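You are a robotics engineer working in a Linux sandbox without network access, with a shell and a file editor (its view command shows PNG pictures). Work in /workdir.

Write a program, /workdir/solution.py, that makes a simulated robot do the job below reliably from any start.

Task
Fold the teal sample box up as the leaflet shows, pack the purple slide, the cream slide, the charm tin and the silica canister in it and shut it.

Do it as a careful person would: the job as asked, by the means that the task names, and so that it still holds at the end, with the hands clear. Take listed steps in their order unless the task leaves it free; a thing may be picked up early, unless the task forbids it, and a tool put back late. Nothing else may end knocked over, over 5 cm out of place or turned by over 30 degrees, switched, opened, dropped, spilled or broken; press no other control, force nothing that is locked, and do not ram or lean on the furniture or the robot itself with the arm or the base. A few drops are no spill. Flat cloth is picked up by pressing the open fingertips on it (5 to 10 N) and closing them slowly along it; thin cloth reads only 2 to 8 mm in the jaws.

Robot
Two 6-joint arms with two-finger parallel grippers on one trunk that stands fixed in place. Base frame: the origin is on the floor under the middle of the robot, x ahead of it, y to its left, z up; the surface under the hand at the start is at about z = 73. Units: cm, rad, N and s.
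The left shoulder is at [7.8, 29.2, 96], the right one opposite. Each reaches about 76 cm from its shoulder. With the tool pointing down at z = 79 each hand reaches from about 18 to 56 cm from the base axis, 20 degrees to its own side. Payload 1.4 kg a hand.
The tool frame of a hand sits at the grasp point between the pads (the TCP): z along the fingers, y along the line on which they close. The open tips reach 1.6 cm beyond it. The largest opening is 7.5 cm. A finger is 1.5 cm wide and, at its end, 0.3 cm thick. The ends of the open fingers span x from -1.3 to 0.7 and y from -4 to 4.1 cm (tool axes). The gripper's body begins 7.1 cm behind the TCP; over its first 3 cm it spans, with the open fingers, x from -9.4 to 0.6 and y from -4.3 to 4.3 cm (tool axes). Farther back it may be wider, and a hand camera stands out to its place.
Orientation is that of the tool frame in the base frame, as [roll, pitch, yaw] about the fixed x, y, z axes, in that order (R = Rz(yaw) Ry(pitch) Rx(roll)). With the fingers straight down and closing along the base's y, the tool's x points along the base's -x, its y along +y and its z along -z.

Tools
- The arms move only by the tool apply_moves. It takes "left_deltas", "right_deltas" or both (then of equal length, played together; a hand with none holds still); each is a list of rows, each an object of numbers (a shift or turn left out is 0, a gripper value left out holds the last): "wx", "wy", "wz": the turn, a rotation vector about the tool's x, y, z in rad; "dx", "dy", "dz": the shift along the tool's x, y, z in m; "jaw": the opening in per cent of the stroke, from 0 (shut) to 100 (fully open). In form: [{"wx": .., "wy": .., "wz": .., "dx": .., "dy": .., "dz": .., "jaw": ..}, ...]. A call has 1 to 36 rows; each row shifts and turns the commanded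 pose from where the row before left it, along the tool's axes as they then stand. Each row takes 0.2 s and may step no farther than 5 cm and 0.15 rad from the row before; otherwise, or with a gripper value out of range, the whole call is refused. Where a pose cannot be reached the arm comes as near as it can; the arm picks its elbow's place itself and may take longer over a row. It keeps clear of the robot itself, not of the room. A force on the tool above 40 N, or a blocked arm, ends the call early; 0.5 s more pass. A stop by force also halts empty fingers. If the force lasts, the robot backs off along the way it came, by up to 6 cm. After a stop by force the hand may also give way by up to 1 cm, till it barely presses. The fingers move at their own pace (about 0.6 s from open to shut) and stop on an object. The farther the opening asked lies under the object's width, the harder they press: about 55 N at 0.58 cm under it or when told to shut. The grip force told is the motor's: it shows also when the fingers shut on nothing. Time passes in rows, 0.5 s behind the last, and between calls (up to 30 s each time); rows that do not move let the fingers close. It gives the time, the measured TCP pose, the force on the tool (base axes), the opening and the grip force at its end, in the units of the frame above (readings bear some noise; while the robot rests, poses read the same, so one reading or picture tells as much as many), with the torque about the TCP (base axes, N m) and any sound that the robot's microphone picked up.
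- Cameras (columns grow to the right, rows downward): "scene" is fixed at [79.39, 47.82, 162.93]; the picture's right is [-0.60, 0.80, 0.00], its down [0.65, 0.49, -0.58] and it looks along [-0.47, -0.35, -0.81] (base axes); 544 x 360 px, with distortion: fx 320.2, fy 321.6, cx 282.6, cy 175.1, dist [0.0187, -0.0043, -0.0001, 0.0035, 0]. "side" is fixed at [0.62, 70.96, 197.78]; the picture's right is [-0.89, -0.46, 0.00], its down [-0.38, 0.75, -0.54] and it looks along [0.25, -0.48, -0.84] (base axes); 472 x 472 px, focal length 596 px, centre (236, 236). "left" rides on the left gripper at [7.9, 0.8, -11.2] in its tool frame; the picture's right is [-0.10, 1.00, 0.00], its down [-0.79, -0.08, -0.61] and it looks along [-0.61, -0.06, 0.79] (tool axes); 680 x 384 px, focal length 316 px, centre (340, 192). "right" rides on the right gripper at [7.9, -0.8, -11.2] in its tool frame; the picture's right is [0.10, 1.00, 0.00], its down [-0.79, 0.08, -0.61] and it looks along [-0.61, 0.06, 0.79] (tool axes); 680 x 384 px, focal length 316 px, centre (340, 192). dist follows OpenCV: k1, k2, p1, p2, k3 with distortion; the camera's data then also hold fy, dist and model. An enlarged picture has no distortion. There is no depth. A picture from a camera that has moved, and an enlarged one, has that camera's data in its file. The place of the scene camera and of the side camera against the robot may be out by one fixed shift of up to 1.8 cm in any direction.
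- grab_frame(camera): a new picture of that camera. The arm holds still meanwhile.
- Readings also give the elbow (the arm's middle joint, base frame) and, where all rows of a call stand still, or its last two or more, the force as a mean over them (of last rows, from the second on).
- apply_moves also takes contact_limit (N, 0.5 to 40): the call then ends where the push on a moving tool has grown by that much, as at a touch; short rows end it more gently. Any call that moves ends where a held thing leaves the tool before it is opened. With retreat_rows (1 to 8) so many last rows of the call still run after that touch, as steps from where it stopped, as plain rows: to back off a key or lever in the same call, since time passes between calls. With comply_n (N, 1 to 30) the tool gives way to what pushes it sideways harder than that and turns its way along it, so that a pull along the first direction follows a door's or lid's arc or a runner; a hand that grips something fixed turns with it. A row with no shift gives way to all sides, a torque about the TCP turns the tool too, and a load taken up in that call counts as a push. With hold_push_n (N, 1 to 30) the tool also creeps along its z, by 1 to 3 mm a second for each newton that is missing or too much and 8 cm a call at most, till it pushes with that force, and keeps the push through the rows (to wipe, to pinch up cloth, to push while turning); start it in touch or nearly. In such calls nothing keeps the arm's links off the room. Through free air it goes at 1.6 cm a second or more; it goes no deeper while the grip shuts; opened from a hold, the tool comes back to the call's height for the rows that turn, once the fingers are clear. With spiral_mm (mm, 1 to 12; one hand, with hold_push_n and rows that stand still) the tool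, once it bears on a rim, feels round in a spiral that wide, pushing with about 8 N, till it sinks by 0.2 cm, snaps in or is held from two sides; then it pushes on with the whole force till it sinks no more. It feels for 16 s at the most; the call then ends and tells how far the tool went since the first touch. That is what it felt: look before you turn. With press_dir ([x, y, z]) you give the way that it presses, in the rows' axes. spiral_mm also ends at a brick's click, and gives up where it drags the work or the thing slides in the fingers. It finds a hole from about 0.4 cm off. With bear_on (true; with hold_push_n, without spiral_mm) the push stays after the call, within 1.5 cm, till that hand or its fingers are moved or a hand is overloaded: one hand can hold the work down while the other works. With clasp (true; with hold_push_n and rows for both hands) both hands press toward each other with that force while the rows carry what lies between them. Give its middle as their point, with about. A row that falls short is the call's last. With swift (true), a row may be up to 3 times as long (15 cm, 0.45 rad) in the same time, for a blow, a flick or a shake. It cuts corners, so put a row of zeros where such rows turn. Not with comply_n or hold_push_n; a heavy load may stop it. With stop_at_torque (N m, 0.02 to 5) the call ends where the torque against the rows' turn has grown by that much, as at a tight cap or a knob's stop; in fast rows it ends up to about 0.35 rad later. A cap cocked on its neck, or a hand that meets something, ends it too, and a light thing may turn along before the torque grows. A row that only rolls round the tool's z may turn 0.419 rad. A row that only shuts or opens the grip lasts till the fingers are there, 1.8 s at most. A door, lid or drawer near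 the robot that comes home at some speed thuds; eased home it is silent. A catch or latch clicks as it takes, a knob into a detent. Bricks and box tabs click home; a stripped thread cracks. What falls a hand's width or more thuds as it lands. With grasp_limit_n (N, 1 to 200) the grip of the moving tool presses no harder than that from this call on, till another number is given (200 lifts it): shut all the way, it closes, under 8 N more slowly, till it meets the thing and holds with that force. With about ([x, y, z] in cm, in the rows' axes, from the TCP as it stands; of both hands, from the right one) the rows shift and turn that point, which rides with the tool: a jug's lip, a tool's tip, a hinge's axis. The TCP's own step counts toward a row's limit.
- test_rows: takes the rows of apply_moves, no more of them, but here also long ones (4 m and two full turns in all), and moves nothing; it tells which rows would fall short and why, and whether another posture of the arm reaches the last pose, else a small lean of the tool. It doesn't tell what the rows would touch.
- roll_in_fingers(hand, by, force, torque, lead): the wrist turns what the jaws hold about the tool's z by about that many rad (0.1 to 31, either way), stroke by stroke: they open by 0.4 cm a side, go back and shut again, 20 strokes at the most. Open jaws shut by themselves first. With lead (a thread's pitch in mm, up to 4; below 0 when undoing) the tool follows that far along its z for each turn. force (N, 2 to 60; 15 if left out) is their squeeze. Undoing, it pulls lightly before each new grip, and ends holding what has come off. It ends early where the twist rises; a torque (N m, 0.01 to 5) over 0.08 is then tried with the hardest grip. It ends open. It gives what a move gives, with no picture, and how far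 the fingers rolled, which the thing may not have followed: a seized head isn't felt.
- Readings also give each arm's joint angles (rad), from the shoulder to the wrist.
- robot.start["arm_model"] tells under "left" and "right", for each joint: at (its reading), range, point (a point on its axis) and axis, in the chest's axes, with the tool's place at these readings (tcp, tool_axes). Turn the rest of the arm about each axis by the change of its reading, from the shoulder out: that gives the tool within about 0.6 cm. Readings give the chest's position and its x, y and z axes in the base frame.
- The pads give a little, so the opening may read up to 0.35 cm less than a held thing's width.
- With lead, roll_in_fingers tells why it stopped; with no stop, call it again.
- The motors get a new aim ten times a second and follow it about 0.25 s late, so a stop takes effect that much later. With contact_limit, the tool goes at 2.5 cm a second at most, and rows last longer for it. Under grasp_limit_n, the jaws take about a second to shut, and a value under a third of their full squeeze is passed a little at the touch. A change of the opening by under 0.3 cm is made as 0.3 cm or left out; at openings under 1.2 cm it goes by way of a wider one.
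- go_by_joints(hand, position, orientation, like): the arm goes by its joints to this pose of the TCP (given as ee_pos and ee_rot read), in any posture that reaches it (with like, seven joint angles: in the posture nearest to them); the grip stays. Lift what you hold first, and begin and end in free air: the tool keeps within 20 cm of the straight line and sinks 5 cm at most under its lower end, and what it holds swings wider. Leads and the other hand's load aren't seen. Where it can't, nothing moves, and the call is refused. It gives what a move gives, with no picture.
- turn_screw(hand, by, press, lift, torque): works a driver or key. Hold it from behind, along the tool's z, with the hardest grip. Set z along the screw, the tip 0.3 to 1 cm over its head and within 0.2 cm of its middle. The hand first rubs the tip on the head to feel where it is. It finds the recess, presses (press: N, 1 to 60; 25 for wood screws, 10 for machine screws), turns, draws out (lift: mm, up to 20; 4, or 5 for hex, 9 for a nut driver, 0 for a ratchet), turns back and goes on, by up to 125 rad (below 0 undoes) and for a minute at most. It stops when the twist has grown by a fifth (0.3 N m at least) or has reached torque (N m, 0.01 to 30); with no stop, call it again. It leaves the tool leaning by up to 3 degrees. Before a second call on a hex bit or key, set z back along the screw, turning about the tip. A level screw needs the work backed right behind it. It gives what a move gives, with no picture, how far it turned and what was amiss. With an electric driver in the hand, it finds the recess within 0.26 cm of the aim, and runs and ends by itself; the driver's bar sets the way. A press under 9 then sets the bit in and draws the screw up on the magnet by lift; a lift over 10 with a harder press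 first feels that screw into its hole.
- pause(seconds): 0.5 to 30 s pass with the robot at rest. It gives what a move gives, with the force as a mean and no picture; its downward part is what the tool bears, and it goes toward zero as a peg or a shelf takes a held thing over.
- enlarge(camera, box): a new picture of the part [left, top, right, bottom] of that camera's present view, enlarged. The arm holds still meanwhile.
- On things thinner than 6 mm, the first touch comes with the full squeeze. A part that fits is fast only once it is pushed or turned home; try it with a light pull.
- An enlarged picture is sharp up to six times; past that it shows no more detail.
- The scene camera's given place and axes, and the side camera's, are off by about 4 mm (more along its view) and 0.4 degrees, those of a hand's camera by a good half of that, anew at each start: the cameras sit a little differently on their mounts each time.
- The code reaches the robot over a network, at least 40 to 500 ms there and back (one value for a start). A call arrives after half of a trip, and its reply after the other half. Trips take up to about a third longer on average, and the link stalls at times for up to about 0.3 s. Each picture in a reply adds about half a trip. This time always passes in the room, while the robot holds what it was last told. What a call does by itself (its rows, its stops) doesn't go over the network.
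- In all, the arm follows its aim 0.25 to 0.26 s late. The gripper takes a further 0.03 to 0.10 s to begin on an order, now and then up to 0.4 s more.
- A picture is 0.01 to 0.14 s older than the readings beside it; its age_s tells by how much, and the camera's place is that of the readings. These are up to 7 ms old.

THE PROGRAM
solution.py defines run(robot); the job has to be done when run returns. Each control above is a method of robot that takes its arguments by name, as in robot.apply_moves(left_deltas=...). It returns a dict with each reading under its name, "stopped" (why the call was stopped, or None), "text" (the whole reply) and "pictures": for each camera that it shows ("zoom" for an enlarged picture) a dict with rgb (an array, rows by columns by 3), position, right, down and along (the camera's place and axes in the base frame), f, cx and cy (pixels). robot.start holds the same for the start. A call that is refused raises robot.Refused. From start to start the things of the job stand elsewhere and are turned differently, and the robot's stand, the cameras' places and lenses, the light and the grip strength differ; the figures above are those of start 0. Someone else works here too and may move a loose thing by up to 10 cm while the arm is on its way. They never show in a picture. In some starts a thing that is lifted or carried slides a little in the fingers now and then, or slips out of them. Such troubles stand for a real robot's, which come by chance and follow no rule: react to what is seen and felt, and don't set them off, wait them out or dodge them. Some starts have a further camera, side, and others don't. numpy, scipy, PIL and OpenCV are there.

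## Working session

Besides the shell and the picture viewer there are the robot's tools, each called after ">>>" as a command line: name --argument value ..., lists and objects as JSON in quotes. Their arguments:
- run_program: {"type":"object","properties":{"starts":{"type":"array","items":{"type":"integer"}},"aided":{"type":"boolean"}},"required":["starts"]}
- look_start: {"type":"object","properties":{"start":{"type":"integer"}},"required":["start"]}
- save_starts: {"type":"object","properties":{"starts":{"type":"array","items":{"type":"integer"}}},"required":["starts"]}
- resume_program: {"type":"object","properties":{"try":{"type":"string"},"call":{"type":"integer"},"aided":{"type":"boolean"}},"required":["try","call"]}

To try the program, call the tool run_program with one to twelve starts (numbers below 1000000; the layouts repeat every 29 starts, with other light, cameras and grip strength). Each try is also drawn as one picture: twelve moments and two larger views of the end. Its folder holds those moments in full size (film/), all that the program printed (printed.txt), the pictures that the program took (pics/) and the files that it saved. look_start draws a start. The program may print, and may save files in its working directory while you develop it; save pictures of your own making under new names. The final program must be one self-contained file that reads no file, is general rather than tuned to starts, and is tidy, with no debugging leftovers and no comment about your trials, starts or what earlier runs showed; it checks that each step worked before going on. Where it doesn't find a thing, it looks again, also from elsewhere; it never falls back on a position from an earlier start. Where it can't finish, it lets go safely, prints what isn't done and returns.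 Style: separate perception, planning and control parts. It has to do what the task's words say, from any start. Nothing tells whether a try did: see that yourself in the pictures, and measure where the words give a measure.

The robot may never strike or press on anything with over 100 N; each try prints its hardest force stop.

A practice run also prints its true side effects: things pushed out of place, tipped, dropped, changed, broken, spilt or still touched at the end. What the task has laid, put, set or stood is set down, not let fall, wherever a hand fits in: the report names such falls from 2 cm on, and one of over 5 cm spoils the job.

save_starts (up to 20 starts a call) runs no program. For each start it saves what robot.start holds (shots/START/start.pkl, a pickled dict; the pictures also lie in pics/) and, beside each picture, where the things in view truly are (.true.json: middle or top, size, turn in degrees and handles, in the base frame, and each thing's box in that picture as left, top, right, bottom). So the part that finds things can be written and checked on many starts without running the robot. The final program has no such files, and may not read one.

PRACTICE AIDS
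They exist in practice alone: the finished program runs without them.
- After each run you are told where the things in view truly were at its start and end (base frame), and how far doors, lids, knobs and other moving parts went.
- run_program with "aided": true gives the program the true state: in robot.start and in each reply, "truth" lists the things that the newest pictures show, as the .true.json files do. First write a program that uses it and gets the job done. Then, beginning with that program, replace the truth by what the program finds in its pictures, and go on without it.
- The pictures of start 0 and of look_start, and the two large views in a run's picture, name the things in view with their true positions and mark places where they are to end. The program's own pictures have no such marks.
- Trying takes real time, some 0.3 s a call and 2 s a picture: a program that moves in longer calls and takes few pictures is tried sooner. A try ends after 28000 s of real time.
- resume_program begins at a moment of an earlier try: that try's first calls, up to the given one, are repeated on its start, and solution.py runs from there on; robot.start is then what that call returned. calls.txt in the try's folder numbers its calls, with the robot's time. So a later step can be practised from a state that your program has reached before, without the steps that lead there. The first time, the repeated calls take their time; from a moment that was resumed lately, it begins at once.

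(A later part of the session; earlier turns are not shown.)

```bash
cd /workdir && sed -n 1,400p src/c_planning.py
```

```text
# ======================================================================================================
# Planning: strokes of a hand, and how well they fit
# ======================================================================================================

MOST_LAG = np.array([0.16, 0.16, 0.16, 0.19, 0.18, 0.18])  # rad; a joint that lags much more counts as blocked
FULL_GRIP = 200


@dataclass
class Aim:
    """A waypoint: the tool's true pose, and the force that it is to exert there with its point `at`."""
    pose: np.ndarray
    opening: float
    box: Box = None  # the shape of the box by then
    push: np.ndarray = (0, 0, 0)
    at: np.ndarray = (0, 0, FINGER_TIP)
    pace: float = 1.0  # cm a row on the way there
    wait: int = 0  # still rows once there
    grip: float = FULL_GRIP
    feel: bool = False  # whether to check there if the push was right


@dataclass
class Stroke:
    """The waypoints of one hand from free air to free air; its fingers may touch the named panels."""
    hand: str
    aims: list
    touches: tuple = ()
    merit: float = 0.0
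    margin: float = 0.0  # room that it needs beyond the usual
    joints: np.ndarray = None

    @property
    def widest(self):
        return max(aim.opening for aim in self.aims)

    def is_like(self, stroke):
        if (self.hand, self.touches, len(self.aims)) != (stroke.hand, stroke.touches, len(stroke.aims)):
            return False
        distance, angle = gap(*(inverse(aim.box.place) @ aim.pose for aim in (self.aims[2], stroke.aims[2])))
        return distance < 10 and angle < 0.12


def displaced(stroke, motion):
    """The same stroke on something that has moved."""
    return replace(stroke, aims=[replace(aim, pose=motion @ aim.pose, push=motion[:3, :3] @ aim.push) for aim in stroke.aims])


def commanded_joints(belief, hand, aims):
    """The joint commands that bring the soft, miscalibrated arm to the aims, their least margin,
    and by what factor the hardest push is more than the arm can give."""
    arm = belief.arms[hand]
    joints, margin = arm.solve(np.array([aim.pose for aim in aims]))
    torques = arm.torques(joints, [aim.at for aim in aims], [aim.push for aim in aims])
    strain = np.maximum(1, (abs(torques) * MOTOR_GIVE / MOST_LAG).max(1, keepdims=True))
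    torques /= strain
    joints = joints - belief.joint_errors(hand, joints - belief[hand, "offset"]) + torques * (MOTOR_GIVE + LINK_GIVE)
    if margin.min() < 0 or abs(np.diff(joints, axis=0)).max(initial=0) > 1.6:
        return joints, -1, strain.max()
    return joints, arm.solve(arm.tool(joints))[1].min(), strain.max()


def finger_distance(points, opening):
    """Lower bound of the distance from points in the tool's frame to the wedge-shaped fingers."""
    x, y, back = points[:, 0], abs(points[:, 1]) - opening / 2, FINGER_TIP - points[:, 2]
    return np.max([-y, (y - 0.3 - 0.32 * back) * 0.95, x - 0.7, (-1.3 - 0.93 * back - x) * 0.73, -back, back - 9], 0)


def body_distance(points):
    def to_block(centre, half):
        return np.linalg.norm(np.maximum(abs(points - centre) - half, 0), axis=1)

    return np.minimum(to_block((-4.4, 0, -13.1), (5, 4.5, 6)), to_block((5, 0, -13), (5.5, 2.4, 2.6)))


BODY_CORNERS = np.array([*itertools.product((0.6, -9.4), (-4.5, 4.5), (-7.1, -19)),
                         *itertools.product((10.5,), (-2.4, 2.4), (-10.4, -15.6))])


def hand_points(aim):
    """Points on the surface of the hand at an aim."""
    fingers = [(x, side * (aim.opening / 2 + y), FINGER_TIP - back) for side in (1, -1) for back in np.arange(9)
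               for x in np.linspace(0.7, -1.3 - 0.93 * back, 2 + back // 2) for y in (0, 0.3 + 0.32 * back)]
    body = itertools.product(np.linspace(0.6, -9.4, 4), np.linspace(-4.5, 4.5, 4), np.linspace(-7.1, -19, 5))
    camera = itertools.product((3, 6, 8.5, 10.5), (-2.4, 0, 2.4), (-10.4, -13, -15.6))
    return moved(aim.pose, [*fingers, *body, *camera])


def hand_room(stroke, points):
    """Least room between a hand along its stroke and some points."""
    local = [(moved(inverse(aim.pose), points), aim.opening) for aim in stroke.aims]
    return min(min(finger_distance(p, opening).min(), body_distance(p).min()) for p, opening in local)


def clearance(stroke, obstacles):
    """Least room (cm) between the hand and all that it is not to touch."""
    room = 9.0
    for aim in stroke.aims:
        to_tool = inverse(aim.pose)
        others = moved(to_tool, np.vstack([aim.box.cloud(without=stroke.touches), obstacles]))
        everything = np.vstack([others, moved(to_tool, aim.box.cloud())])
        room = min(room, finger_distance(others, aim.opening).min() + 0.8, body_distance(everything).min() - 0.3,
                   moved(aim.pose, BODY_CORNERS)[:, 2].min() - TABLE - 0.5, 9 * (moved(aim.pose, TIP)[2] - TABLE + 0.3))
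    return room


LINK_RADII = np.repeat([6.4, 6.4, 3.5], 5)


def link_points(arm, joints):
    """Points along the forearm, the wrist and the hand."""
    _, points, axes = arm.chain(joints)
    ends = np.concatenate([points[:, 2:5], points[:, 4:5] + 14 * axes[:, 5:]], 1)
    shares = np.linspace(0, 1, 5)[:, None]
    return (ends[:, :3, None] + np.diff(ends, axis=1)[:, :, None] * shares).reshape(len(joints), -1, 3)


GUARD_BALLS = np.array([(9.5, 0, -12.5, 2.6), *((x, side * y, z, radius) for side in (1, -1) for x, y, z, radius in (
    (-1.3, 3.1, -2.2, 4.7), (0, 5.6, -5.7, 3), (-8.5, 5.6, -6.5, 3.1)))])


def trunk_room(arm, stroke):
    """Least room between an arm and the robot's platform, as the robot's own guard reckons it."""
    def distance(points):
        return np.hypot(np.maximum(points[..., 0] - 14.3, 0), np.maximum(points[..., 2] - 85.4, 0))

    centres = GUARD_BALLS[:, :3] * (1, 0.55 + 0.45 * stroke.widest / FULL_OPENING, 1)
    balls = np.array([moved(T, centres) for T in arm.tool(stroke.joints)])
    return min((distance(balls) - GUARD_BALLS[:, 3]).min(), (distance(link_points(arm, stroke.joints)) - 0.75 * LINK_RADII).min())


def arm_room(belief, first, second):
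    a, b = (link_points(belief.arms[stroke.hand], stroke.joints).reshape(-1, len(LINK_RADII), 1, 3)
            for stroke in (first, second))
    distances = np.linalg.norm(a[:, None] - b.swapaxes(1, 2), axis=-1)
    return (distances - LINK_RADII - LINK_RADII[:, None]).min()


def comfort(room, enough):
    """Zero where there is room enough, falling to -1 where there is none."""
    return -max(0.0, 1 - room / enough) ** 2


def ranked(belief, strokes, obstacles, keep=40):
    """The strokes that can be made, best first."""
    reachable = []
    for stroke in strokes:
        stroke.joints, margin, strain = commanded_joints(belief, stroke.hand, stroke.aims)
        if margin > 0.03 and (room := trunk_room(belief.arms[stroke.hand], stroke)) > 0:
            stroke.merit += comfort(margin, 0.2) + comfort(room, 2.5) - 4 * (strain - 1)
            reachable.append(stroke)
    clear = []
    for stroke in sorted(reachable, key=lambda stroke: -stroke.merit):
        room = clearance(stroke, obstacles) - stroke.margin
        if room > 0:
            stroke.merit += comfort(room, 1.5)
            clear.append(stroke)
        if len(clear) == keep:
            break
    return sorted(clear, key=lambda stroke: -stroke.merit)


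def best_pairs(belief, strokes, holding, obstacles):
    """Pairs of a stroke and a hold of the other hand that leaves room for it, best first."""
    strokes, pairs = ranked(belief, strokes, obstacles, 20), []
    for hand in {stroke.hand for stroke in strokes}:
        holds = ranked(belief, holding(other(hand)), obstacles, 150)
        for stroke in (stroke for stroke in strokes if stroke.hand == hand and holds):
            swept = np.vstack([aim.box.cloud(without=holds[0].touches) for aim in stroke.aims[::3]])
            for hold in holds:
                room = arm_room(belief, stroke, replace(hold, joints=hold.joints[-1:]))
                if room > -1:
                    lever = np.linalg.norm(hold.aims[-1].pose[:2, 3] - stroke.aims[2].pose[:2, 3])
                    pairs.append((stroke.merit + hold.merit + comfort(room, 7) - lever / 100, stroke, hold, swept))
    offered = []
    for _, stroke, hold, swept in sorted(pairs, key=lambda pair: -pair[0]):
        if (offered.count(id(stroke)) < 3 and clearance(replace(hold, aims=hold.aims[-1:]), swept) > 0.4
                and hand_room(stroke, hand_points(hold.aims[-1])) > 2):
            offered.append(id(stroke))
            yield stroke, hold


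def route(arm, start, goal, obstacles, enough):
    """Free-air poses from one pose to another: up, across with the joints turning evenly, and down."""
    def above(end, height):
        inward = unit((arm.foot - end[:3, 3]) * (1, 1, 0))
        rises = np.array([shifted(end, max(0, height - less - end[2, 3]) * EZ + pull * inward)
                          for less in (0, 3, 6) for pull in (0, 2, 4, 7)] + [end])
        return rises[np.argmax(np.append(arm.solve(rises[:-1])[1] > 0.03, True))]

    best = None
    for height in TABLE + np.array([12, 16, 21, 26, 32]):
        first, last = (arm.solve(above(end, height))[0] for end in (start, goal))
        poses = arm.tool(np.linspace(first, last, 2 + int(abs(last - first).max() / 0.2)))
        room = min(hand_room(Stroke("", [Aim(T, opening) for T in poses]), obstacles) for opening in (0, FULL_OPENING))
        if best is None or room > best[0] + 0.3:
            best = room, [*poses, goal]
        if room > enough:
            break
    return best[1]


SIGHT_LINES = np.array([toward(bearing) * cos(elevation) + EZ * sin(elevation) for elevation in (85, 72, 60, 48)
                        for bearing in range(0, 360, 90 if elevation > 80 else 30)])


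def telling(box, name, lines):
    """Merits of sight lines for making out how far a panel is folded: across its crease, and a little off its plane."""
    if name == "base":
        return lines[:, 2] / 2
    return lines[:, 2] / 2 - 6 * (abs(lines @ box.direction(EZ, name)) - 0.42) ** 2 - 2 * (lines[:, :2] @ box.crease(name)[1][:2]) ** 2


def viewing_strokes(belief, box, points, context, distances, liking):
    """Poses from which a hand's camera sees the points, and as much of their context, past its own fingers.

    `liking` gives the merits of directions from the points to the camera.
    """
    middle = points.mean(0)
    views = list(itertools.product(SIGHT_LINES, distances, range(0, 360, 30)))
    cameras = np.array([pose(middle + distance * line, tool_axes(-line, toward(roll + 1)) @ rotation(EX, -19))
                        for line, distance, roll in views])

    def shown(some):
        local = np.einsum("cpi,cij->cpj", some - cameras[:, None, :3, 3], cameras[:, :3, :3])
        u, v = np.moveaxis(local[..., :2] / np.maximum(local[..., 2:], 1), -1, 0)
        return ((abs(u) < 0.98) & (abs(v) < 0.56) & ((v < -0.17) | (abs(u) > 0.48 + 1.1 * v))).mean(1)

    merits = 3 * shown(points) + shown(context) + liking(np.array([line for line, _, _ in views]))
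    for hand in HANDS:
        tools = cameras @ inverse(belief.cameras[hand])
        joints, margin = belief.arms[hand].solve(tools)
        worth = np.where((margin > 0.1) & (tools[:, 2, 3] > TABLE + 7), merits - abs(joints[:, 4:]).sum(1) / 12, -np.inf)
        for i in np.argsort(-worth)[:40]:
            if np.isfinite(worth[i]):
                yield Stroke(hand, [Aim(tools[i], FULL_OPENING, box)], merit=worth[i], margin=2.5)


# ======================================================================================================
# Planning: the ways to fold
# ======================================================================================================

FOLDING_MOMENT = 0.55  # N cm for each cm of a crease's length


def panel_width(name):
    """How far the free edge lies from the crease, across the panel's middle."""
    panel = PANELS[name]
    reaches = (panel.outline - panel.hinge) @ np.array([-panel.axis[1], panel.axis[0]])
    return reaches[0 if name == "inner" else reaches.argmax()]


def lowest_corner(R):
    """The tool's x of that corner of a fingertip which hangs lowest."""
    return 0.3 if R[2, 0] < 0 else -1.2


def leaning(up, out, axis, lean, flip):
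    """Fingers down, closing across the crease, and leaning along it."""
    return rotation(out, lean) @ tool_axes(-up, flip * axis)


def lifting_strokes(box, name, places):
    """Raises a flat panel a little: one finger presses beside the crease, the other grips the free edge.

    Press and grip are eased as the hand leans over, to spare the wrist.
    """
    point, axis, out, up = box.fold_axes(name)
    span = panel_width(name) + 1.0
    wide, swings = span + 0.6, (44, 38) if name == "inner" else (33, 29)
    for hand, along, lean, flip, swing in itertools.product(HANDS, places, (-28, -15, 0, 15, 28), (1, -1), swings):
        R = leaning(up, out, axis, lean, flip)
        outer = np.sign(R[:, 1] @ out)
        foot = point + along * axis - 1.0 * out + CARD / 2 * up

        def aim(width, angle, opening, height=0.0, press=0, share=0.0, **more):
            tip = np.array([lowest_corner(R), -outer * width / 2, FINGER_TIP])
            return Aim(tool_pose(foot + height * up, rotation(axis, angle) @ R, tip), opening,
                       box.folded({name: max(angle, 0)}), -press * up, tip + outer * share * width * EY, **more)

        aims = [aim(wide, 0, wide, height=4), aim(wide, -2, wide, height=0.3, pace=1.5), aim(wide, -2, wide, press=12, share=0.5),
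                aim(wide, -2, wide, press=25, share=0.3, wait=1, pace=1.5), aim(span, -2, 0, press=25, share=0.3, wait=7, grip=12),
                aim(span, 5, 0, press=25, grip=12), aim(span, 12, 0, press=23, grip=12),
                aim(span, 20, 0, press=20, grip=9), aim(span, swing, 0, press=17, wait=3, grip=9),
                aim(wide - 0.5, swing, wide, press=6, wait=1, pace=2.5), aim(wide, swing - 4, wide, height=1, pace=2),
                aim(wide, 10, wide, height=1.5, pace=2.5), aim(wide, 5, wide, height=5, pace=2.5)]
        yield Stroke(hand, aims, touched_with(name), merit=(swing - swings[0]) / 20 - abs(lean) / 200)


def touched_with(name):
    return (*creases_under(name), "base", *children(name))


def children(name):
    return [child for child in CREASES if name in creases_under(child)[1:]]


def rest_angle(folded_to):
    """Where a crease springs back to from this angle."""
    return 0.56 * folded_to


def crease_moment(name, angle, rest):
    """What it takes (N cm) to bend a crease to this angle from where it rests."""
    panel = PANELS[name]
    springy = max(15, 0.75 * rest)
    return FOLDING_MOMENT * np.ptp(panel.outline @ panel.axis) * np.clip((angle - rest) / springy, 0, 1)


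def sweeping_strokes(box, name, places, end, depth, presses=(), outermost=None, tilts=(20, 10, 0)):
    """Folds a raised panel over with the pad of the trailing finger, presses it down if told, and eases it back.

    While the panel lies low, the pad leans on its edge so that friction takes it along.
    Where more panels follow, the pad slides under the outermost one like a ramp, so that they do not buckle.
    """
    point, axis, out, up = box.fold_axes(name)
    outermost = outermost or name
    edge = box.crease(outermost)[0] + panel_width(outermost) * np.cross(box.direction(EZ, outermost), axis) - point
    width, first = math.hypot(edge @ out, edge @ up), math.degrees(math.atan2(edge @ up, edge @ out))
    for hand, along, tilt, lean, flip in itertools.product(HANDS, places, tilts, (-30, -15, 0, 15, 30), (1, -1)):
        R = rotation(axis, -tilt) @ leaning(up, out, axis, lean, flip)
        tip = np.array([lowest_corner(R), np.sign(R[:, 1] @ out) * FULL_OPENING / 2, FINGER_TIP])
        down = -up * cos(tilt) - out * sin(tilt)

        def aim(angle, rest, aside=np.zeros(3), **more):
            radial, normal = out * cos(angle) + up * sin(angle), up * cos(angle) - out * sin(angle)
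            if angle < 90 - tilt:
                offset, lever = (width - 0.2) * radial + min(depth, (width * sin(angle) - 0.1) / cos(tilt)) * down, width
            else:
                offset, lever = (width - depth) * radial - CARD / 2 * normal, width - depth
            push = normal * crease_moment(name, angle, rest) / lever - 1.5 * up * (width * sin(angle) < 1.2)
            if not aside.any():
                push -= radial * crease_moment(name, 90, 0) / width / math.tan(math.radians(min(angle + tilt + 15, 90)))
            return Aim(tool_pose(point + along * axis + offset + aside, R, tip), FULL_OPENING,
                       box.folded({name: angle}), push, tip, **more)

        rest = rest_angle(end)
        ready = aim(first, first, (1.4 + 1.6 * sin(tilt)) * out)
        aims = [raised(ready, 5), ready]
        aims += [aim(angle, first, pace=0.7, feel=angle > 60) for angle in first + (end - first) * np.linspace(0, 1, 11) ** 1.3]
        aims += [aim(end, first, feel=True, wait=2)]
        way = unit(0.4 * unit(aims[-1].push) + 0.6 * R[:, 2] - 0.3 * EZ)
        aims += [replace(aims[-1], push=press * way, feel=False, wait=3) for press in presses]
        aims += [aim(angle, rest, pace=0.5 if presses else 1) for angle in np.linspace(end, rest - 14, 6)[1:]]
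        aims += [aim(rest - 14, rest, -(depth + 0.5) * down, pace=2)]
        aims += [raised(aims[-1], 3)]
        yield Stroke(hand, aims, touched_with(name), merit=(tilt - tilts[0]) / 60 - abs(lean) / 300)


SHUT_FINGERS = np.array([(x, side * (0.3 + 0.32 * back), FINGER_TIP - back) for back in np.arange(0, 7, 0.25)
                         for x in np.linspace(0.5, -1.3 - 0.93 * back, 4) for side in (1, -1)])
TIP = np.array([0, 0, FINGER_TIP])


def touching(box, name, R, spot, rest, off=0.0, **more):
    """The aim at which the shut fingers, their tip over a spot (x, y) of a panel, meet its outer face."""
    frame, panel = box.frames[name], PANELS[name]
    local = (SHUT_FINGERS - TIP) @ R.T @ frame[:3, :3] + (*spot, 0)
    over = ((local[:, :2] > panel.outline.min(0)) & (local[:, :2] < panel.outline.max(0))).all(1)
    first = np.argmax(np.where(over, local[:, 2], -9))
    lever = np.cross(local[first] - (*panel.hinge, 0), EZ) @ (*panel.axis, 0)
    push = frame[:3, 2] * crease_moment(name, box.angles[name], rest) / max(lever, 2)
    tip = moved(frame, (*spot, -local[first, 2] - off))
    return Aim(tool_pose(tip, R, TIP), 0, box, push, SHUT_FINGERS[first], **more)


def raised(aim, by, **changes):
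    return replace(aim, **dict(pose=shifted(aim.pose, by * EZ), push=np.zeros(3), wait=0, pace=2, feel=False) | changes)


def ear_strokes(box, name, end):
    """Carries an ear round its upright crease, then stands its side wall up again.

    The fingers meet the ear low and far out: a push high up would tip the wall in and jam the ear on the floor.
    Toward the end the wall gives way outward.
    """
    side, first = PANELS[name].parent, box.angles[name]
    box = box.folded({side: 84})
    point, axis, out, inward = box.fold_axes(name)
    sx, sy = np.sign(PANELS[name].hinge)
    for hand, lean, overhang, facing in itertools.product(HANDS, (18, 27, 36), (-15, -5, 5, 15, 25), range(25, 151, 25)):
        fingers = -EZ - out * math.tan(math.radians(lean)) - inward * (1, 1, 0) * math.tan(math.radians(overhang))
        R = tool_axes(fingers, rotation(axis, facing) @ inward)

        def on_ear(angle, rest, **more):
            height, radius = (np.interp(angle, (40, 100), ends) for ends in ((1.7, 3.0), (4.5, 4.2)))
            spot = sx * (HALF_LENGTH + height), sy * (7.33 + radius)
            return touching(box.folded({name: angle, side: np.interp(angle, (90, 170), (84, 64))}), name, R, spot, rest, **more)

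        def on_side(angle, **more):
            return touching(box.folded({side: angle, name: rest}), side, R, (sx * 14.8, sy * 4.5), 80, **more)

        rest = rest_angle(end)
        ready = on_ear(first - 20, first, off=1.5)
        aims = [raised(ready, 6), ready]
        aims += [on_ear(angle, first, pace=0.7, feel=angle > 60) for angle in np.linspace(first, end, 9)]
        aims += [on_ear(end, first, feel=True, wait=2)]
        aims += [on_ear(angle, rest) for angle in np.linspace(end, rest - 25, 5)[1:]]
```

```bash
cd /workdir && sed -n 400,760p src/c_planning.py
```

```text
        aims += [on_ear(angle, rest) for angle in np.linspace(end, rest - 25, 5)[1:]]
        ready = on_side(66, off=0.7)
        aims += [raised(aims[-1], 4.5), raised(ready, 3.2), ready, on_side(100, pace=0.7, wait=1), on_side(72, off=0.5, pace=0.5)]
        aims += [raised(aims[-1], 4)]
        contact = moved(inverse(aims[3].box.frames[name]) @ aims[3].pose, aims[3].at)
        tipping = (abs(contact[0]) - HALF_LENGTH) / (abs(contact[1]) - 7.33)
        yield Stroke(hand, aims, (side, *children(side)), merit=-2 * max(0, tipping - 0.4) - abs(facing - 75) / 200 - abs(overhang + 5) / 150)


def righting_strokes(box, side):
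    """Stands a side wall up that leans outward."""
    point, axis, out, up = box.fold_axes(side)
    for hand, along, tilt, lean, flip in itertools.product(HANDS, (-3, 0, 3), (20, 10, 0), (-25, 0, 25), (1, -1)):
        R = rotation(axis, -tilt) @ leaning(up, out, axis, lean, flip)

        def aim(angle, **more):
            return touching(box.folded({side: angle}), side, R, (np.sign(PANELS[side].hinge[0]) * 14.8, along), 80, **more)

        ready = aim(box.angles[side] - 5, off=1)
        aims = [raised(ready, 4), ready, aim(90, pace=0.7), aim(101, pace=0.7, wait=1), aim(75, off=0.5, pace=0.5)]
        yield Stroke(hand, aims + [raised(aims[-1], 4)], (side, *children(side)),
                     merit=tilt / 100 - abs(lean) / 200)


FRONT = ("front", "top", "inner")


def rolling_strokes(box):
    """Raises the front wall, rolls the inner wall over the ears and pinches both till the tabs are home."""
    point, axis, out, up = box.fold_axes("front")
    first = np.array([box.angles[name] for name in FRONT])
    free_edge, inset = -14.225 - panel_width("inner"), 1.5
    for hand, along, lean, flip in itertools.product(HANDS, (-1, 0, 1), (-15, 0, 15), (1, -1)):
        upright = leaning(up, out, axis, lean, flip)
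        leading = -np.sign(upright[:, 1] @ out)

        def aim(angles, tilt, push=0.0, pull=0.0, opening=None, aside=np.zeros(3), **more):
            """The leading finger meets the inner wall near its free edge; the other backs the front wall."""
            shape = box.folded(dict(zip(FRONT, angles)))
            R, slope = rotation(axis, -tilt) @ upright, sum(angles)
            target = shape.point(-along, free_edge + inset, 0, "inner")
            if slope < 108 - tilt:
                edge = shape.point(-along, free_edge + 0.2, 0, "inner")
                down = -up * cos(tilt - 18) - out * sin(tilt - 18)
                target = edge + down * min(inset, (edge[2] - TABLE - 0.3) / cos(tilt - 18))
            if opening is None:
                opening = (shape.point(0, -13, 0, "front") - target) @ out / cos(tilt)
            at = np.array([lowest_corner(R), leading * (opening / 2 + 0.3 * (slope < 180 - tilt)), FINGER_TIP])
            force = push * shape.direction(EZ, "inner") * (1 if slope < 185 else EZ) - pull * out
            return Aim(tool_pose(target + aside, R, at), opening, shape, force, at, **more)

        ready = aim(first, 42, opening=0, aside=2 * out)
        aims = [raised(ready, 4), ready]
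        aims += [aim((front, first[1] + 6 * share, first[2] + 6 * share), 42, 1.2 * share, opening=0)
                 for front, share in zip(np.linspace(first[0], 93, 5), np.linspace(0, 1, 5))]
        aims += [aim((93, 22, 12), 35, 2.5, 0.5, 0), aim((93, 38, 13), 28, 2.5, 0.5, 2),
                 aim((93, 54, 13), 20, 2.6, 0.7, 5), aim((93, 70, 13), 14, 2.8, 1, 6.2)]
        aims += [aim((91, 80, inner), tilt, 5, 1.5, pace=0.6, feel=True) for inner, tilt in ((18, 10), (30, 6), (45, 3))]
        shut = box.folded(dict.fromkeys(FRONT, 90))

        def astride(height, opening, press=0, **more):
            at = np.array([lowest_corner(upright), -leading * opening / 2, FINGER_TIP])
            target = box.point(-along, -HALF_WIDTH - CARD / 2, CARD + height)
            return Aim(tool_pose(target, upright, at), opening, shut, -press * up, at * (1, 0, 1), **more)

        aims += [astride(1.5, 3.9, 7, pace=0.6), astride(0, 3.6, 9, pace=0.6, wait=1), astride(0.3, 3.6, wait=1),
                 replace(astride(0.3, 0.9, wait=8, grip=25), opening=0), astride(0.3, 1.0, wait=1)]
        aims += [replace(aims[-1], opening=3.5, wait=3)]
        aims += [raised(aims[-1], 7)]
        yield Stroke(hand, aims, (*FRONT, "base"), merit=-abs(lean) / 100 - abs(along) / 30)


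def seating_strokes(box, along):
    """Pinches the rolled front wall and wipes it down till its tabs click into the floor."""
    point, axis, out, up = box.fold_axes("front")
    for hand, lean, flip in itertools.product(HANDS, (-15, 0, 15), (1, -1)):
        R = leaning(up, out, axis, lean, flip)

        def aim(height, opening, press=0, **more):
            return Aim(tool_pose(box.point(along, -7.3, height), R, TIP), opening, box, -press * EZ, TIP, **more)

        aims = [aim(11, 3.2), aim(2.5, 3.2, wait=1), aim(2.5, 0, wait=8, grip=18)]
        aims += [aim(2.3, 0, press, wait=2, grip=18, pace=0.6) for press in (8, 16, 20, 24, 28)]
        aims += [aim(2, 0, wait=2, grip=18), aim(2, 2.8, wait=3), aim(11, 2.8)]
        yield Stroke(hand, aims, (*FRONT, "base"), merit=-abs(lean) / 40)


def pressing_strokes(box, y, first, press, touches):
    """Presses what stands `first` high at this y down to the rim."""
    for hand, bearing, lean, flip in itertools.product(HANDS, (90, 270), (0, 15), (1, -1)):
        across = box.direction(toward(bearing))
        R, tip = tool_axes(across * sin(lean) - EZ * cos(lean), flip * across), TIP - 0.45 * EX

        def aim(height, press=0, **more):
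            return Aim(tool_pose(box.point(0, y, height), R, tip), 2, box, -press * EZ, tip, **more)

        aims = [aim(first + 5), aim(first + 0.8), aim(RIM + 0.1, press / 3, pace=0.5, wait=1),
                aim(RIM, press, pace=0.5, wait=3), aim(RIM + 0.4, pace=0.5, wait=1), aim(first + 2, pace=0.5), aim(first + 5)]
        yield Stroke(hand, aims, touches, merit=-lean / 60)


def holding_strokes(box, hand, spots, press=20):
    """Pins the box down with both fingertips."""
    for (x, y), bearing, lean, flip in itertools.product(spots, range(0, 360, 30), (15, 30), (1, -1)):
        R = tool_axes(-EZ * cos(lean) - toward(bearing) * sin(lean), flip * toward(bearing))
        tip = np.array([lowest_corner(R), 0, FINGER_TIP])

        def aim(height, press=0, **more):
            return Aim(tool_pose(box.point(x, y, CARD + height), R, tip), 6, box, -press * EZ, tip, **more)

        yield Stroke(hand, [aim(8), aim(0.8, pace=2), aim(0, press / 3, pace=0.6), aim(0, press, wait=1)],
                     ("base", "front", "back", "lid"))


def dragging_strokes(box, hand, spots, goal):
    """One hand's part in sliding the box to a goal: a fingertip presses on it and pulls along."""
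    course = [box.at(place) for place in places_between(place_of(box.place), goal)]
    for (x, y), bearing, lean, flip in itertools.product(spots, range(0, 360, 30), (10, 25), (1, -1)):
        R = tool_axes(-EZ * cos(lean) - toward(bearing) * sin(lean), flip * toward(bearing))
        tip, track = np.array([lowest_corner(R), 0, FINGER_TIP]), [shape.point(x, y, CARD) for shape in course]
        way = track[-1] - track[0]
        pull = 0.4 * way / max(np.linalg.norm(way), 2)

        def aim(i, height=0.0, push=np.zeros(3), **more):
            return Aim(tool_pose(track[i] + height * EZ, R, tip), 0, course[i], push, tip, **more)

        aims = [aim(0, 7), aim(0, 0.8, pace=2), aim(0, 0, -10 * EZ, pace=0.7, wait=1)]
        aims += [aim(i, 0, 10 * (pull - EZ)) for i in range(1, len(course))]
        aims += [aim(-1, 0, 6 * (pull - EZ), wait=2), aim(-1, 0, -2 * EZ, wait=2), aim(-1, 1.5, pace=0.6), aim(-1, 7, pace=2)]
        yield Stroke(hand, aims, ("base", *FRONT, "back", "lid"), merit=-abs(x) / 30)


def places_between(start, goal):
    return np.linspace(start, [*goal[:2], start[2] + wrapped(goal[2] - start[2])], 5)


LID = ("back", "lid", "flap", "wing+", "wing-")


def on_lid(box, R, along, back, lid, **more):
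    """The aim at which the shut fingers hold the lid at these angles.

    A lid that is bent already is met at its hinge till the back wall stands, or its wings would land on the ears.
    """
    spot = along, 15 if lid > 25 and back < 90 else np.interp(back + lid, (30, 80, 140), (25.2, 23, 19.5))
    return touching(box.folded({"back": back, "lid": lid}), "lid", R, spot, -20, **more)


def lid_pushes(box, R, along, *ends):
    """Aims that get behind the lid and push it upright and on to these angles; R has the fingers upright."""
    def aim(back, lid, **more):
        tilt = np.interp(back + lid, (20, 120), (52, 44))
        return on_lid(box, rotation(box.crease("back")[1], -tilt) @ R, along, back, lid, **more)

    first = box.angles["back"], box.angles["lid"]
    ready = aim(*first, off=2.5, pace=2)
    ready = replace(ready, push=np.zeros(3))
    behind = replace(ready, pose=shifted(ready.pose, 5 * box.direction(EY)))
    course = [*np.linspace(first, (89.5, max(first[1], 14)), 6), *((90, max(first[1], lid)) for lid in ends)]
    return [raised(behind, 11), behind, ready] + [aim(*angles, pace=1.3) for angles in course]


def raising_strokes(box):
    """Hoists the lid by its flap till the fingers can get behind it, then pushes the back wall upright."""
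    point, axis, out, up = box.fold_axes("back")
    first = np.array([box.angles[name] for name in ("back", "lid", "flap")])
    for hand, along, lean, flip in itertools.product(HANDS, (-4, 0, 4), (-30, -15, 0, 15, 30), (1, -1)):
        upright = leaning(up, out, axis, lean, flip)

        def on_flap(angles, opening, lift=0.0, back=0.0, **more):
            shape = box.folded(dict(zip(("back", "lid", "flap"), angles)))
            R = rotation(axis, min(sum(angles), 90) - 90) @ upright
            return Aim(tool_pose(shape.point(along, 30.3 + back, CARD / 2, "flap"), R, TIP), opening, shape,
                       lift * shape.direction(EZ, "lid"), **more)

        taken, top, rest = first + (0, 0, 12), np.array([60, 4, 32]), np.array([25, 2, first[2]])
        aims = [on_flap(taken, 3.2, back=8), on_flap(taken, 3.2, back=3, pace=2), on_flap(taken, 3.2),
                on_flap(taken, 0, wait=6, grip=10)]
        aims += [on_flap(angles, 0, 1, grip=10, pace=1.5) for angles in np.linspace(taken, top, 7)[1:]]
        aims += [on_flap(angles, 0, grip=10, pace=1.5) for angles in np.linspace(top, rest, 4)[1:]]
        aims += [on_flap(rest, 3.2, wait=3), on_flap(rest, 3.2, back=4.5, pace=2)]
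        pushes = lid_pushes(aims[-1].box, upright, along, 18)
        aims += pushes + [replace(aim, push=aim.push / 2, pace=2) for aim in pushes[-3:2:-1]]
        aims += [replace(aims[-1], pose=shifted(aims[-1].pose, 4 * out), push=np.zeros(3))]
        yield Stroke(hand, aims + [raised(aims[-1], 8)], LID, merit=-abs(lean) / 100 - abs(along) / 30)


def shutting_strokes(box):
    """Pushes back wall and lid over from behind till the lid begins to come down."""
    point, axis, out, up = box.fold_axes("back")
    for hand, along, lean, flip in itertools.product(HANDS, (-4, 0, 4), (-30, -15, 0, 15, 30), (1, -1)):
        aims = lid_pushes(box, leaning(up, out, axis, lean, flip), along, 32, 45, 57)
        yield Stroke(hand, aims, LID, merit=-abs(lean) / 100 - abs(along) / 30)


def before_box(box):
    """Orientations that lean out over the front wall with the camera toward the lid, and their merits."""
    for tilt, bearing in itertools.product((30, 38), (-30, -15, 0, 15, 30)):
        inward = rotation(EZ, bearing) @ box.direction(EY)
        yield tool_axes(inward * sin(tilt) - EZ * cos(tilt), inward), -abs(bearing) / 100 - (tilt - 30) / 50


def rim_holding_strokes(box, hand, press=12):
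    """Pins the box down by the outer edge of its front wall, with the end of the shut fingers."""
    for along, (R, merit) in itertools.product((-4, 0, 4), before_box(box)):
        def aim(height, press=0, out=0, **more):
            at = TIP - 0.4 * EX
            return Aim(tool_pose(box.point(along, -HALF_WIDTH - out, RIM + height), R, at), 0, box, -press * EZ, at, **more)

        yield Stroke(hand, [aim(3, out=5), aim(1.2, pace=2), aim(0, press / 3, pace=0.6), aim(0, press, wait=1)],
                     (*FRONT, "base"), merit - abs(along) / 20)


def tucking_strokes(box, hand):
    """Straddles the lid's front corner: one finger bends the springy flap in, the other brings the lid down."""
    point, axis, out, up = box.fold_axes("front")
    lid, flap = box.angles["lid"], box.angles["flap"]
    for along, lean, flip in itertools.product((-3, 0, 3), (-30, -15, 0, 15, 30), (1, -1)):
        upright = leaning(up, out, axis, lean, flip)

        def aim(lid, angle, press, share=1.0, free=0.0, **more):
            """The front fingertip slides up the flap as the lid sinks, so that it stays above the rim."""
            shape = box.folded({"back": 89, "lid": lid, "flap": angle})
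            lever = np.interp(lid, (62, 80, 84), (3.8, 2.1, 1.0))
            opening = max(lever + 2, 5) + free
            outer = shape.point(along, 27.87 + lever, -free, "flap")
            x, y, z = moved(inverse(shape.frames["lid"]), outer)
            inner = shape.point(along, y - math.sqrt(opening ** 2 - z ** 2), 0, "lid")
            R = rotation(axis, -math.degrees(math.asin((inner - outer) @ up / opening))) @ upright
            at = np.array([lowest_corner(R), np.sign(R[:, 1] @ out) * opening / 2, FINGER_TIP])
            push = share * crease_moment("flap", angle, flap) / 3.8 * shape.direction(EZ, "flap") + press * shape.direction(EZ, "lid")
            return Aim(tool_pose(outer, R, at), opening, shape, push, at, pace=0.6, **more)

        ready, held = aim(lid, flap, 0), (max(lid, 52), flap + 6)
        aims = [raised(ready, 5), raised(ready, 1.2), aim(*held, 0.3, wait=1)]
        aims += [aim(*angles, 0.3) for angles in np.linspace(held, (59, 106), 6)[1:]]
        aims += [aim(64, 105, 1), aim(70, 103, 2), aim(76, 101, 2.5), aim(81, 99, 3, wait=1), aim(82, 96, 3, 0.5),
                 aim(84, 92, 3, 0, wait=2), aim(84, 90, 3, 0, 2, wait=2)]
        yield Stroke(hand, aims + [raised(aims[-1], 1.5, pace=0.5), raised(aims[-1], 7)], (*LID, *FRONT),
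                     -abs(lean) / 100 - abs(along) / 20)


def backing_aims(box, pushing, tucking):
    """For the hand that has pushed the lid: aims to go behind the back wall, and to back it against a tuck."""
    R, along = pushing.pose[:3, :3], moved(inverse(box.place), pushing.pose[:3, 3])[0]

    def behind(force, off=0.0, **more):
        aim = touching(box.folded({"back": 89}), "back", R, (along, HALF_WIDTH + 4.9), 80, off, **more)
        return replace(aim, push=force * box.direction(-EY))

    leaving = replace(on_lid(box, R, along, 90, 54, off=2), push=np.zeros(3))
    forces = [aim.push @ box.direction(EY) for aim in tucking]
    return ([leaving, raised(behind(0, 1.5), 3), behind(0, 1.5), behind(0.5, pace=0.6, wait=1)],
            [behind(max(force, 0), 0.5 * (aim.box.angles["lid"] > 82.5)) for force, aim in zip(forces, tucking)])


# ======================================================================================================
# Planning: where the box and the samples go, and how a sample is carried
# ======================================================================================================

SAMPLE_GRIP = 20


def stations(box, table):
    """Where the box can be worked on, from near to far.

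    There it lies square to the robot with its lid to one side, well on the table and clear of what stands on it.
    """
    yaw = 180 * round(place_of(box.place)[2] / 180)
    y = -7 * cos(yaw)
    edge = 41 - table.inset(np.array([41, y, TABLE]))
    places = np.array([(x, y, yaw) for x in np.arange(max(36, edge + 6), max(43.5, edge + 14.5))])
    standing = cKDTree(table.obstacles[:, :2])
    rooms = np.array([standing.query(box.at(place).cloud()[:, :2])[0].min() for place in places])
    return places[rooms >= min(1.5, rooms.max())]


def work_zone(box, places):
    """Gives how far a sample lies beyond what the blank sweeps on its way, and beyond what the hands need round it."""
    swept = np.vstack([box.at(place).cloud()[::4] for place in places_between(place_of(box.place), places.mean(0))])
    before = lifted(list(itertools.product((-3, 0, 3), (-22, -25, -28))), 0)
    worked = np.vstack([np.vstack([box.at(place).cloud()[::4], moved(flat_pose(*place), before)]) for place in places[::3]])
    return lambda sample: min(sample.room(swept) - 1.5, sample.room(worked) - 4.5)


def resting_places(belief, sample, table, others, room):
    """Free places on the table at which a sample is easy to take up again, and their merits."""
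    spots = table.free[(table.free[:, :2] % 3 == 0).all(1) & (table.free[:, 0] > 26)]
    reach = np.linalg.norm(spots[:, :2] - belief.arms[HANDS[int(sample.place[1] < 0)]].foot[:2], axis=1)
    travel = np.linalg.norm(spots[:, :2] - sample.place[:2], axis=1)
    places = []
    near = (reach < 58) & (travel > 3.5)
    for spot, merit in zip(spots[near], (-np.maximum(reach - 45, 0) / 12 - travel / 60)[near]):
        for yaw in range(0, 360, 30 if sample.is_slide else 360):
            there = sample.at((*spot[:2], yaw))
            apart = min(there.room(others) - 2.5, table.inset(there.spine()).min() - sample.radius - 2.5)
            if apart > 0:
                places.append((merit + comfort(apart, 3) / 2 + 2 * comfort(room(there), 2), there.place))
    return sorted(places, key=lambda item: -item[0])[:60]


def slot_places(box, sample):
    near = -np.sign(box.direction(EX)[0])
    spot = box.point(near * sample.slot[0], sample.slot[1])
    return [(0.0, np.array([*spot[:2], place_of(box.place)[2] + yaw])) for yaw in ((90, 270) if sample.is_slide else (0,))]


def is_packed(box, sample):
    """Whether a sample lies in the box, clear of where wings and flap come down."""
    x, y, _ = moved(inverse(box.place), sample.spine()).T
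    return abs(x).max() + sample.radius < 10.1 and y.min() - sample.radius > -5.8 and y.max() + sample.radius < 7.6


def holds(sample):
    """Where to take a sample: the lowest point of the fingertips, the line that they close on, and a merit."""
    if sample.is_slide:
        return [((0, -1.2, 0.1), 0, 0), ((0, -4.2, 0.1), 0, -1), ((0, 4.2, 0.1), 0, -1),
                ((1.5, 1.3, 1.8), 90, -2), ((-1.5, 1.3, 1.8), 90, -2)]
    return [((0, 0, height), bearing, -height / 2) for bearing in range(0, 180, 15) for height in (0.1, 1.0)]


def grasping_strokes(box, sample):
    frame = flat_pose(*sample.place)
    tilts = (0, 10, -10, 20, -20, 30, -30, 38, -38, 44, -44, 50, -50)
    for hand, (spot, bearing, merit), tilt, flip in itertools.product(HANDS, holds(sample), tilts, (1, -1)):
        closing = frame[:3, :3] @ toward(bearing)
        R = rotation(closing, tilt) @ tool_axes(-EZ, flip * np.cross(closing, EZ))
        pad, corner = np.array([-0.45, 0, FINGER_TIP - 0.8]), np.array([lowest_corner(R), 0, FINGER_TIP])
        T = tool_pose(moved(frame, spot) + EZ * (R @ (pad - corner))[2], R, pad)
        down = Aim(T, FULL_OPENING - 0.3, box, -2 * EZ * (spot[2] < 0.5), corner, wait=1)
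        shut = replace(down, opening=0, grip=SAMPLE_GRIP, wait=8)
        aims = [raised(down, 7), raised(down, 2), down, shut, raised(shut, 1.5, pace=0.5), raised(shut, 5, pace=1.5)]
        yield Stroke(hand, aims, ("base",), merit - abs(tilt) / 40)


def setting_strokes(box, sample, grasp, places, width):
    """Sets down what a grasp holds, as it stood, and lets go."""
    held = grasp.aims[2]
    for (merit, place), turn in itertools.product(places, range(0, 360, 360 if sample.is_slide else 15)):
        T = flat_pose(*place + (0, 0, turn)) @ inverse(flat_pose(*sample.place)) @ held.pose
        down = Aim(T, 0, box, -1.5 * EZ, held.at, pace=0.4, wait=2, grip=SAMPLE_GRIP)
        free = replace(down, opening=width + 1.1, push=held.push / 2, wait=4)
        aims = [raised(down, 9), raised(down, 1.2, pace=1.2), down, free, raised(free, 3, pace=0.6), raised(free, 9, pace=1.5)]
        yield Stroke(grasp.hand, aims, ("base",), merit)


def best_carriages(belief, box, sample, places, obstacles):
    """Pairs of a grasp and a setting down, best first."""
    pairs = []
    for grasp in ranked(belief, grasping_strokes(box, sample), obstacles, 16):
        settings = setting_strokes(box, sample, grasp, places, 2 * sample.radius - sample.is_slide * 0.8)
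        pairs += [(grasp, setting) for setting in ranked(belief, settings, obstacles, 6)[:2]]
    return sorted(pairs, key=lambda pair: -pair[0].merit - pair[1].merit)
```

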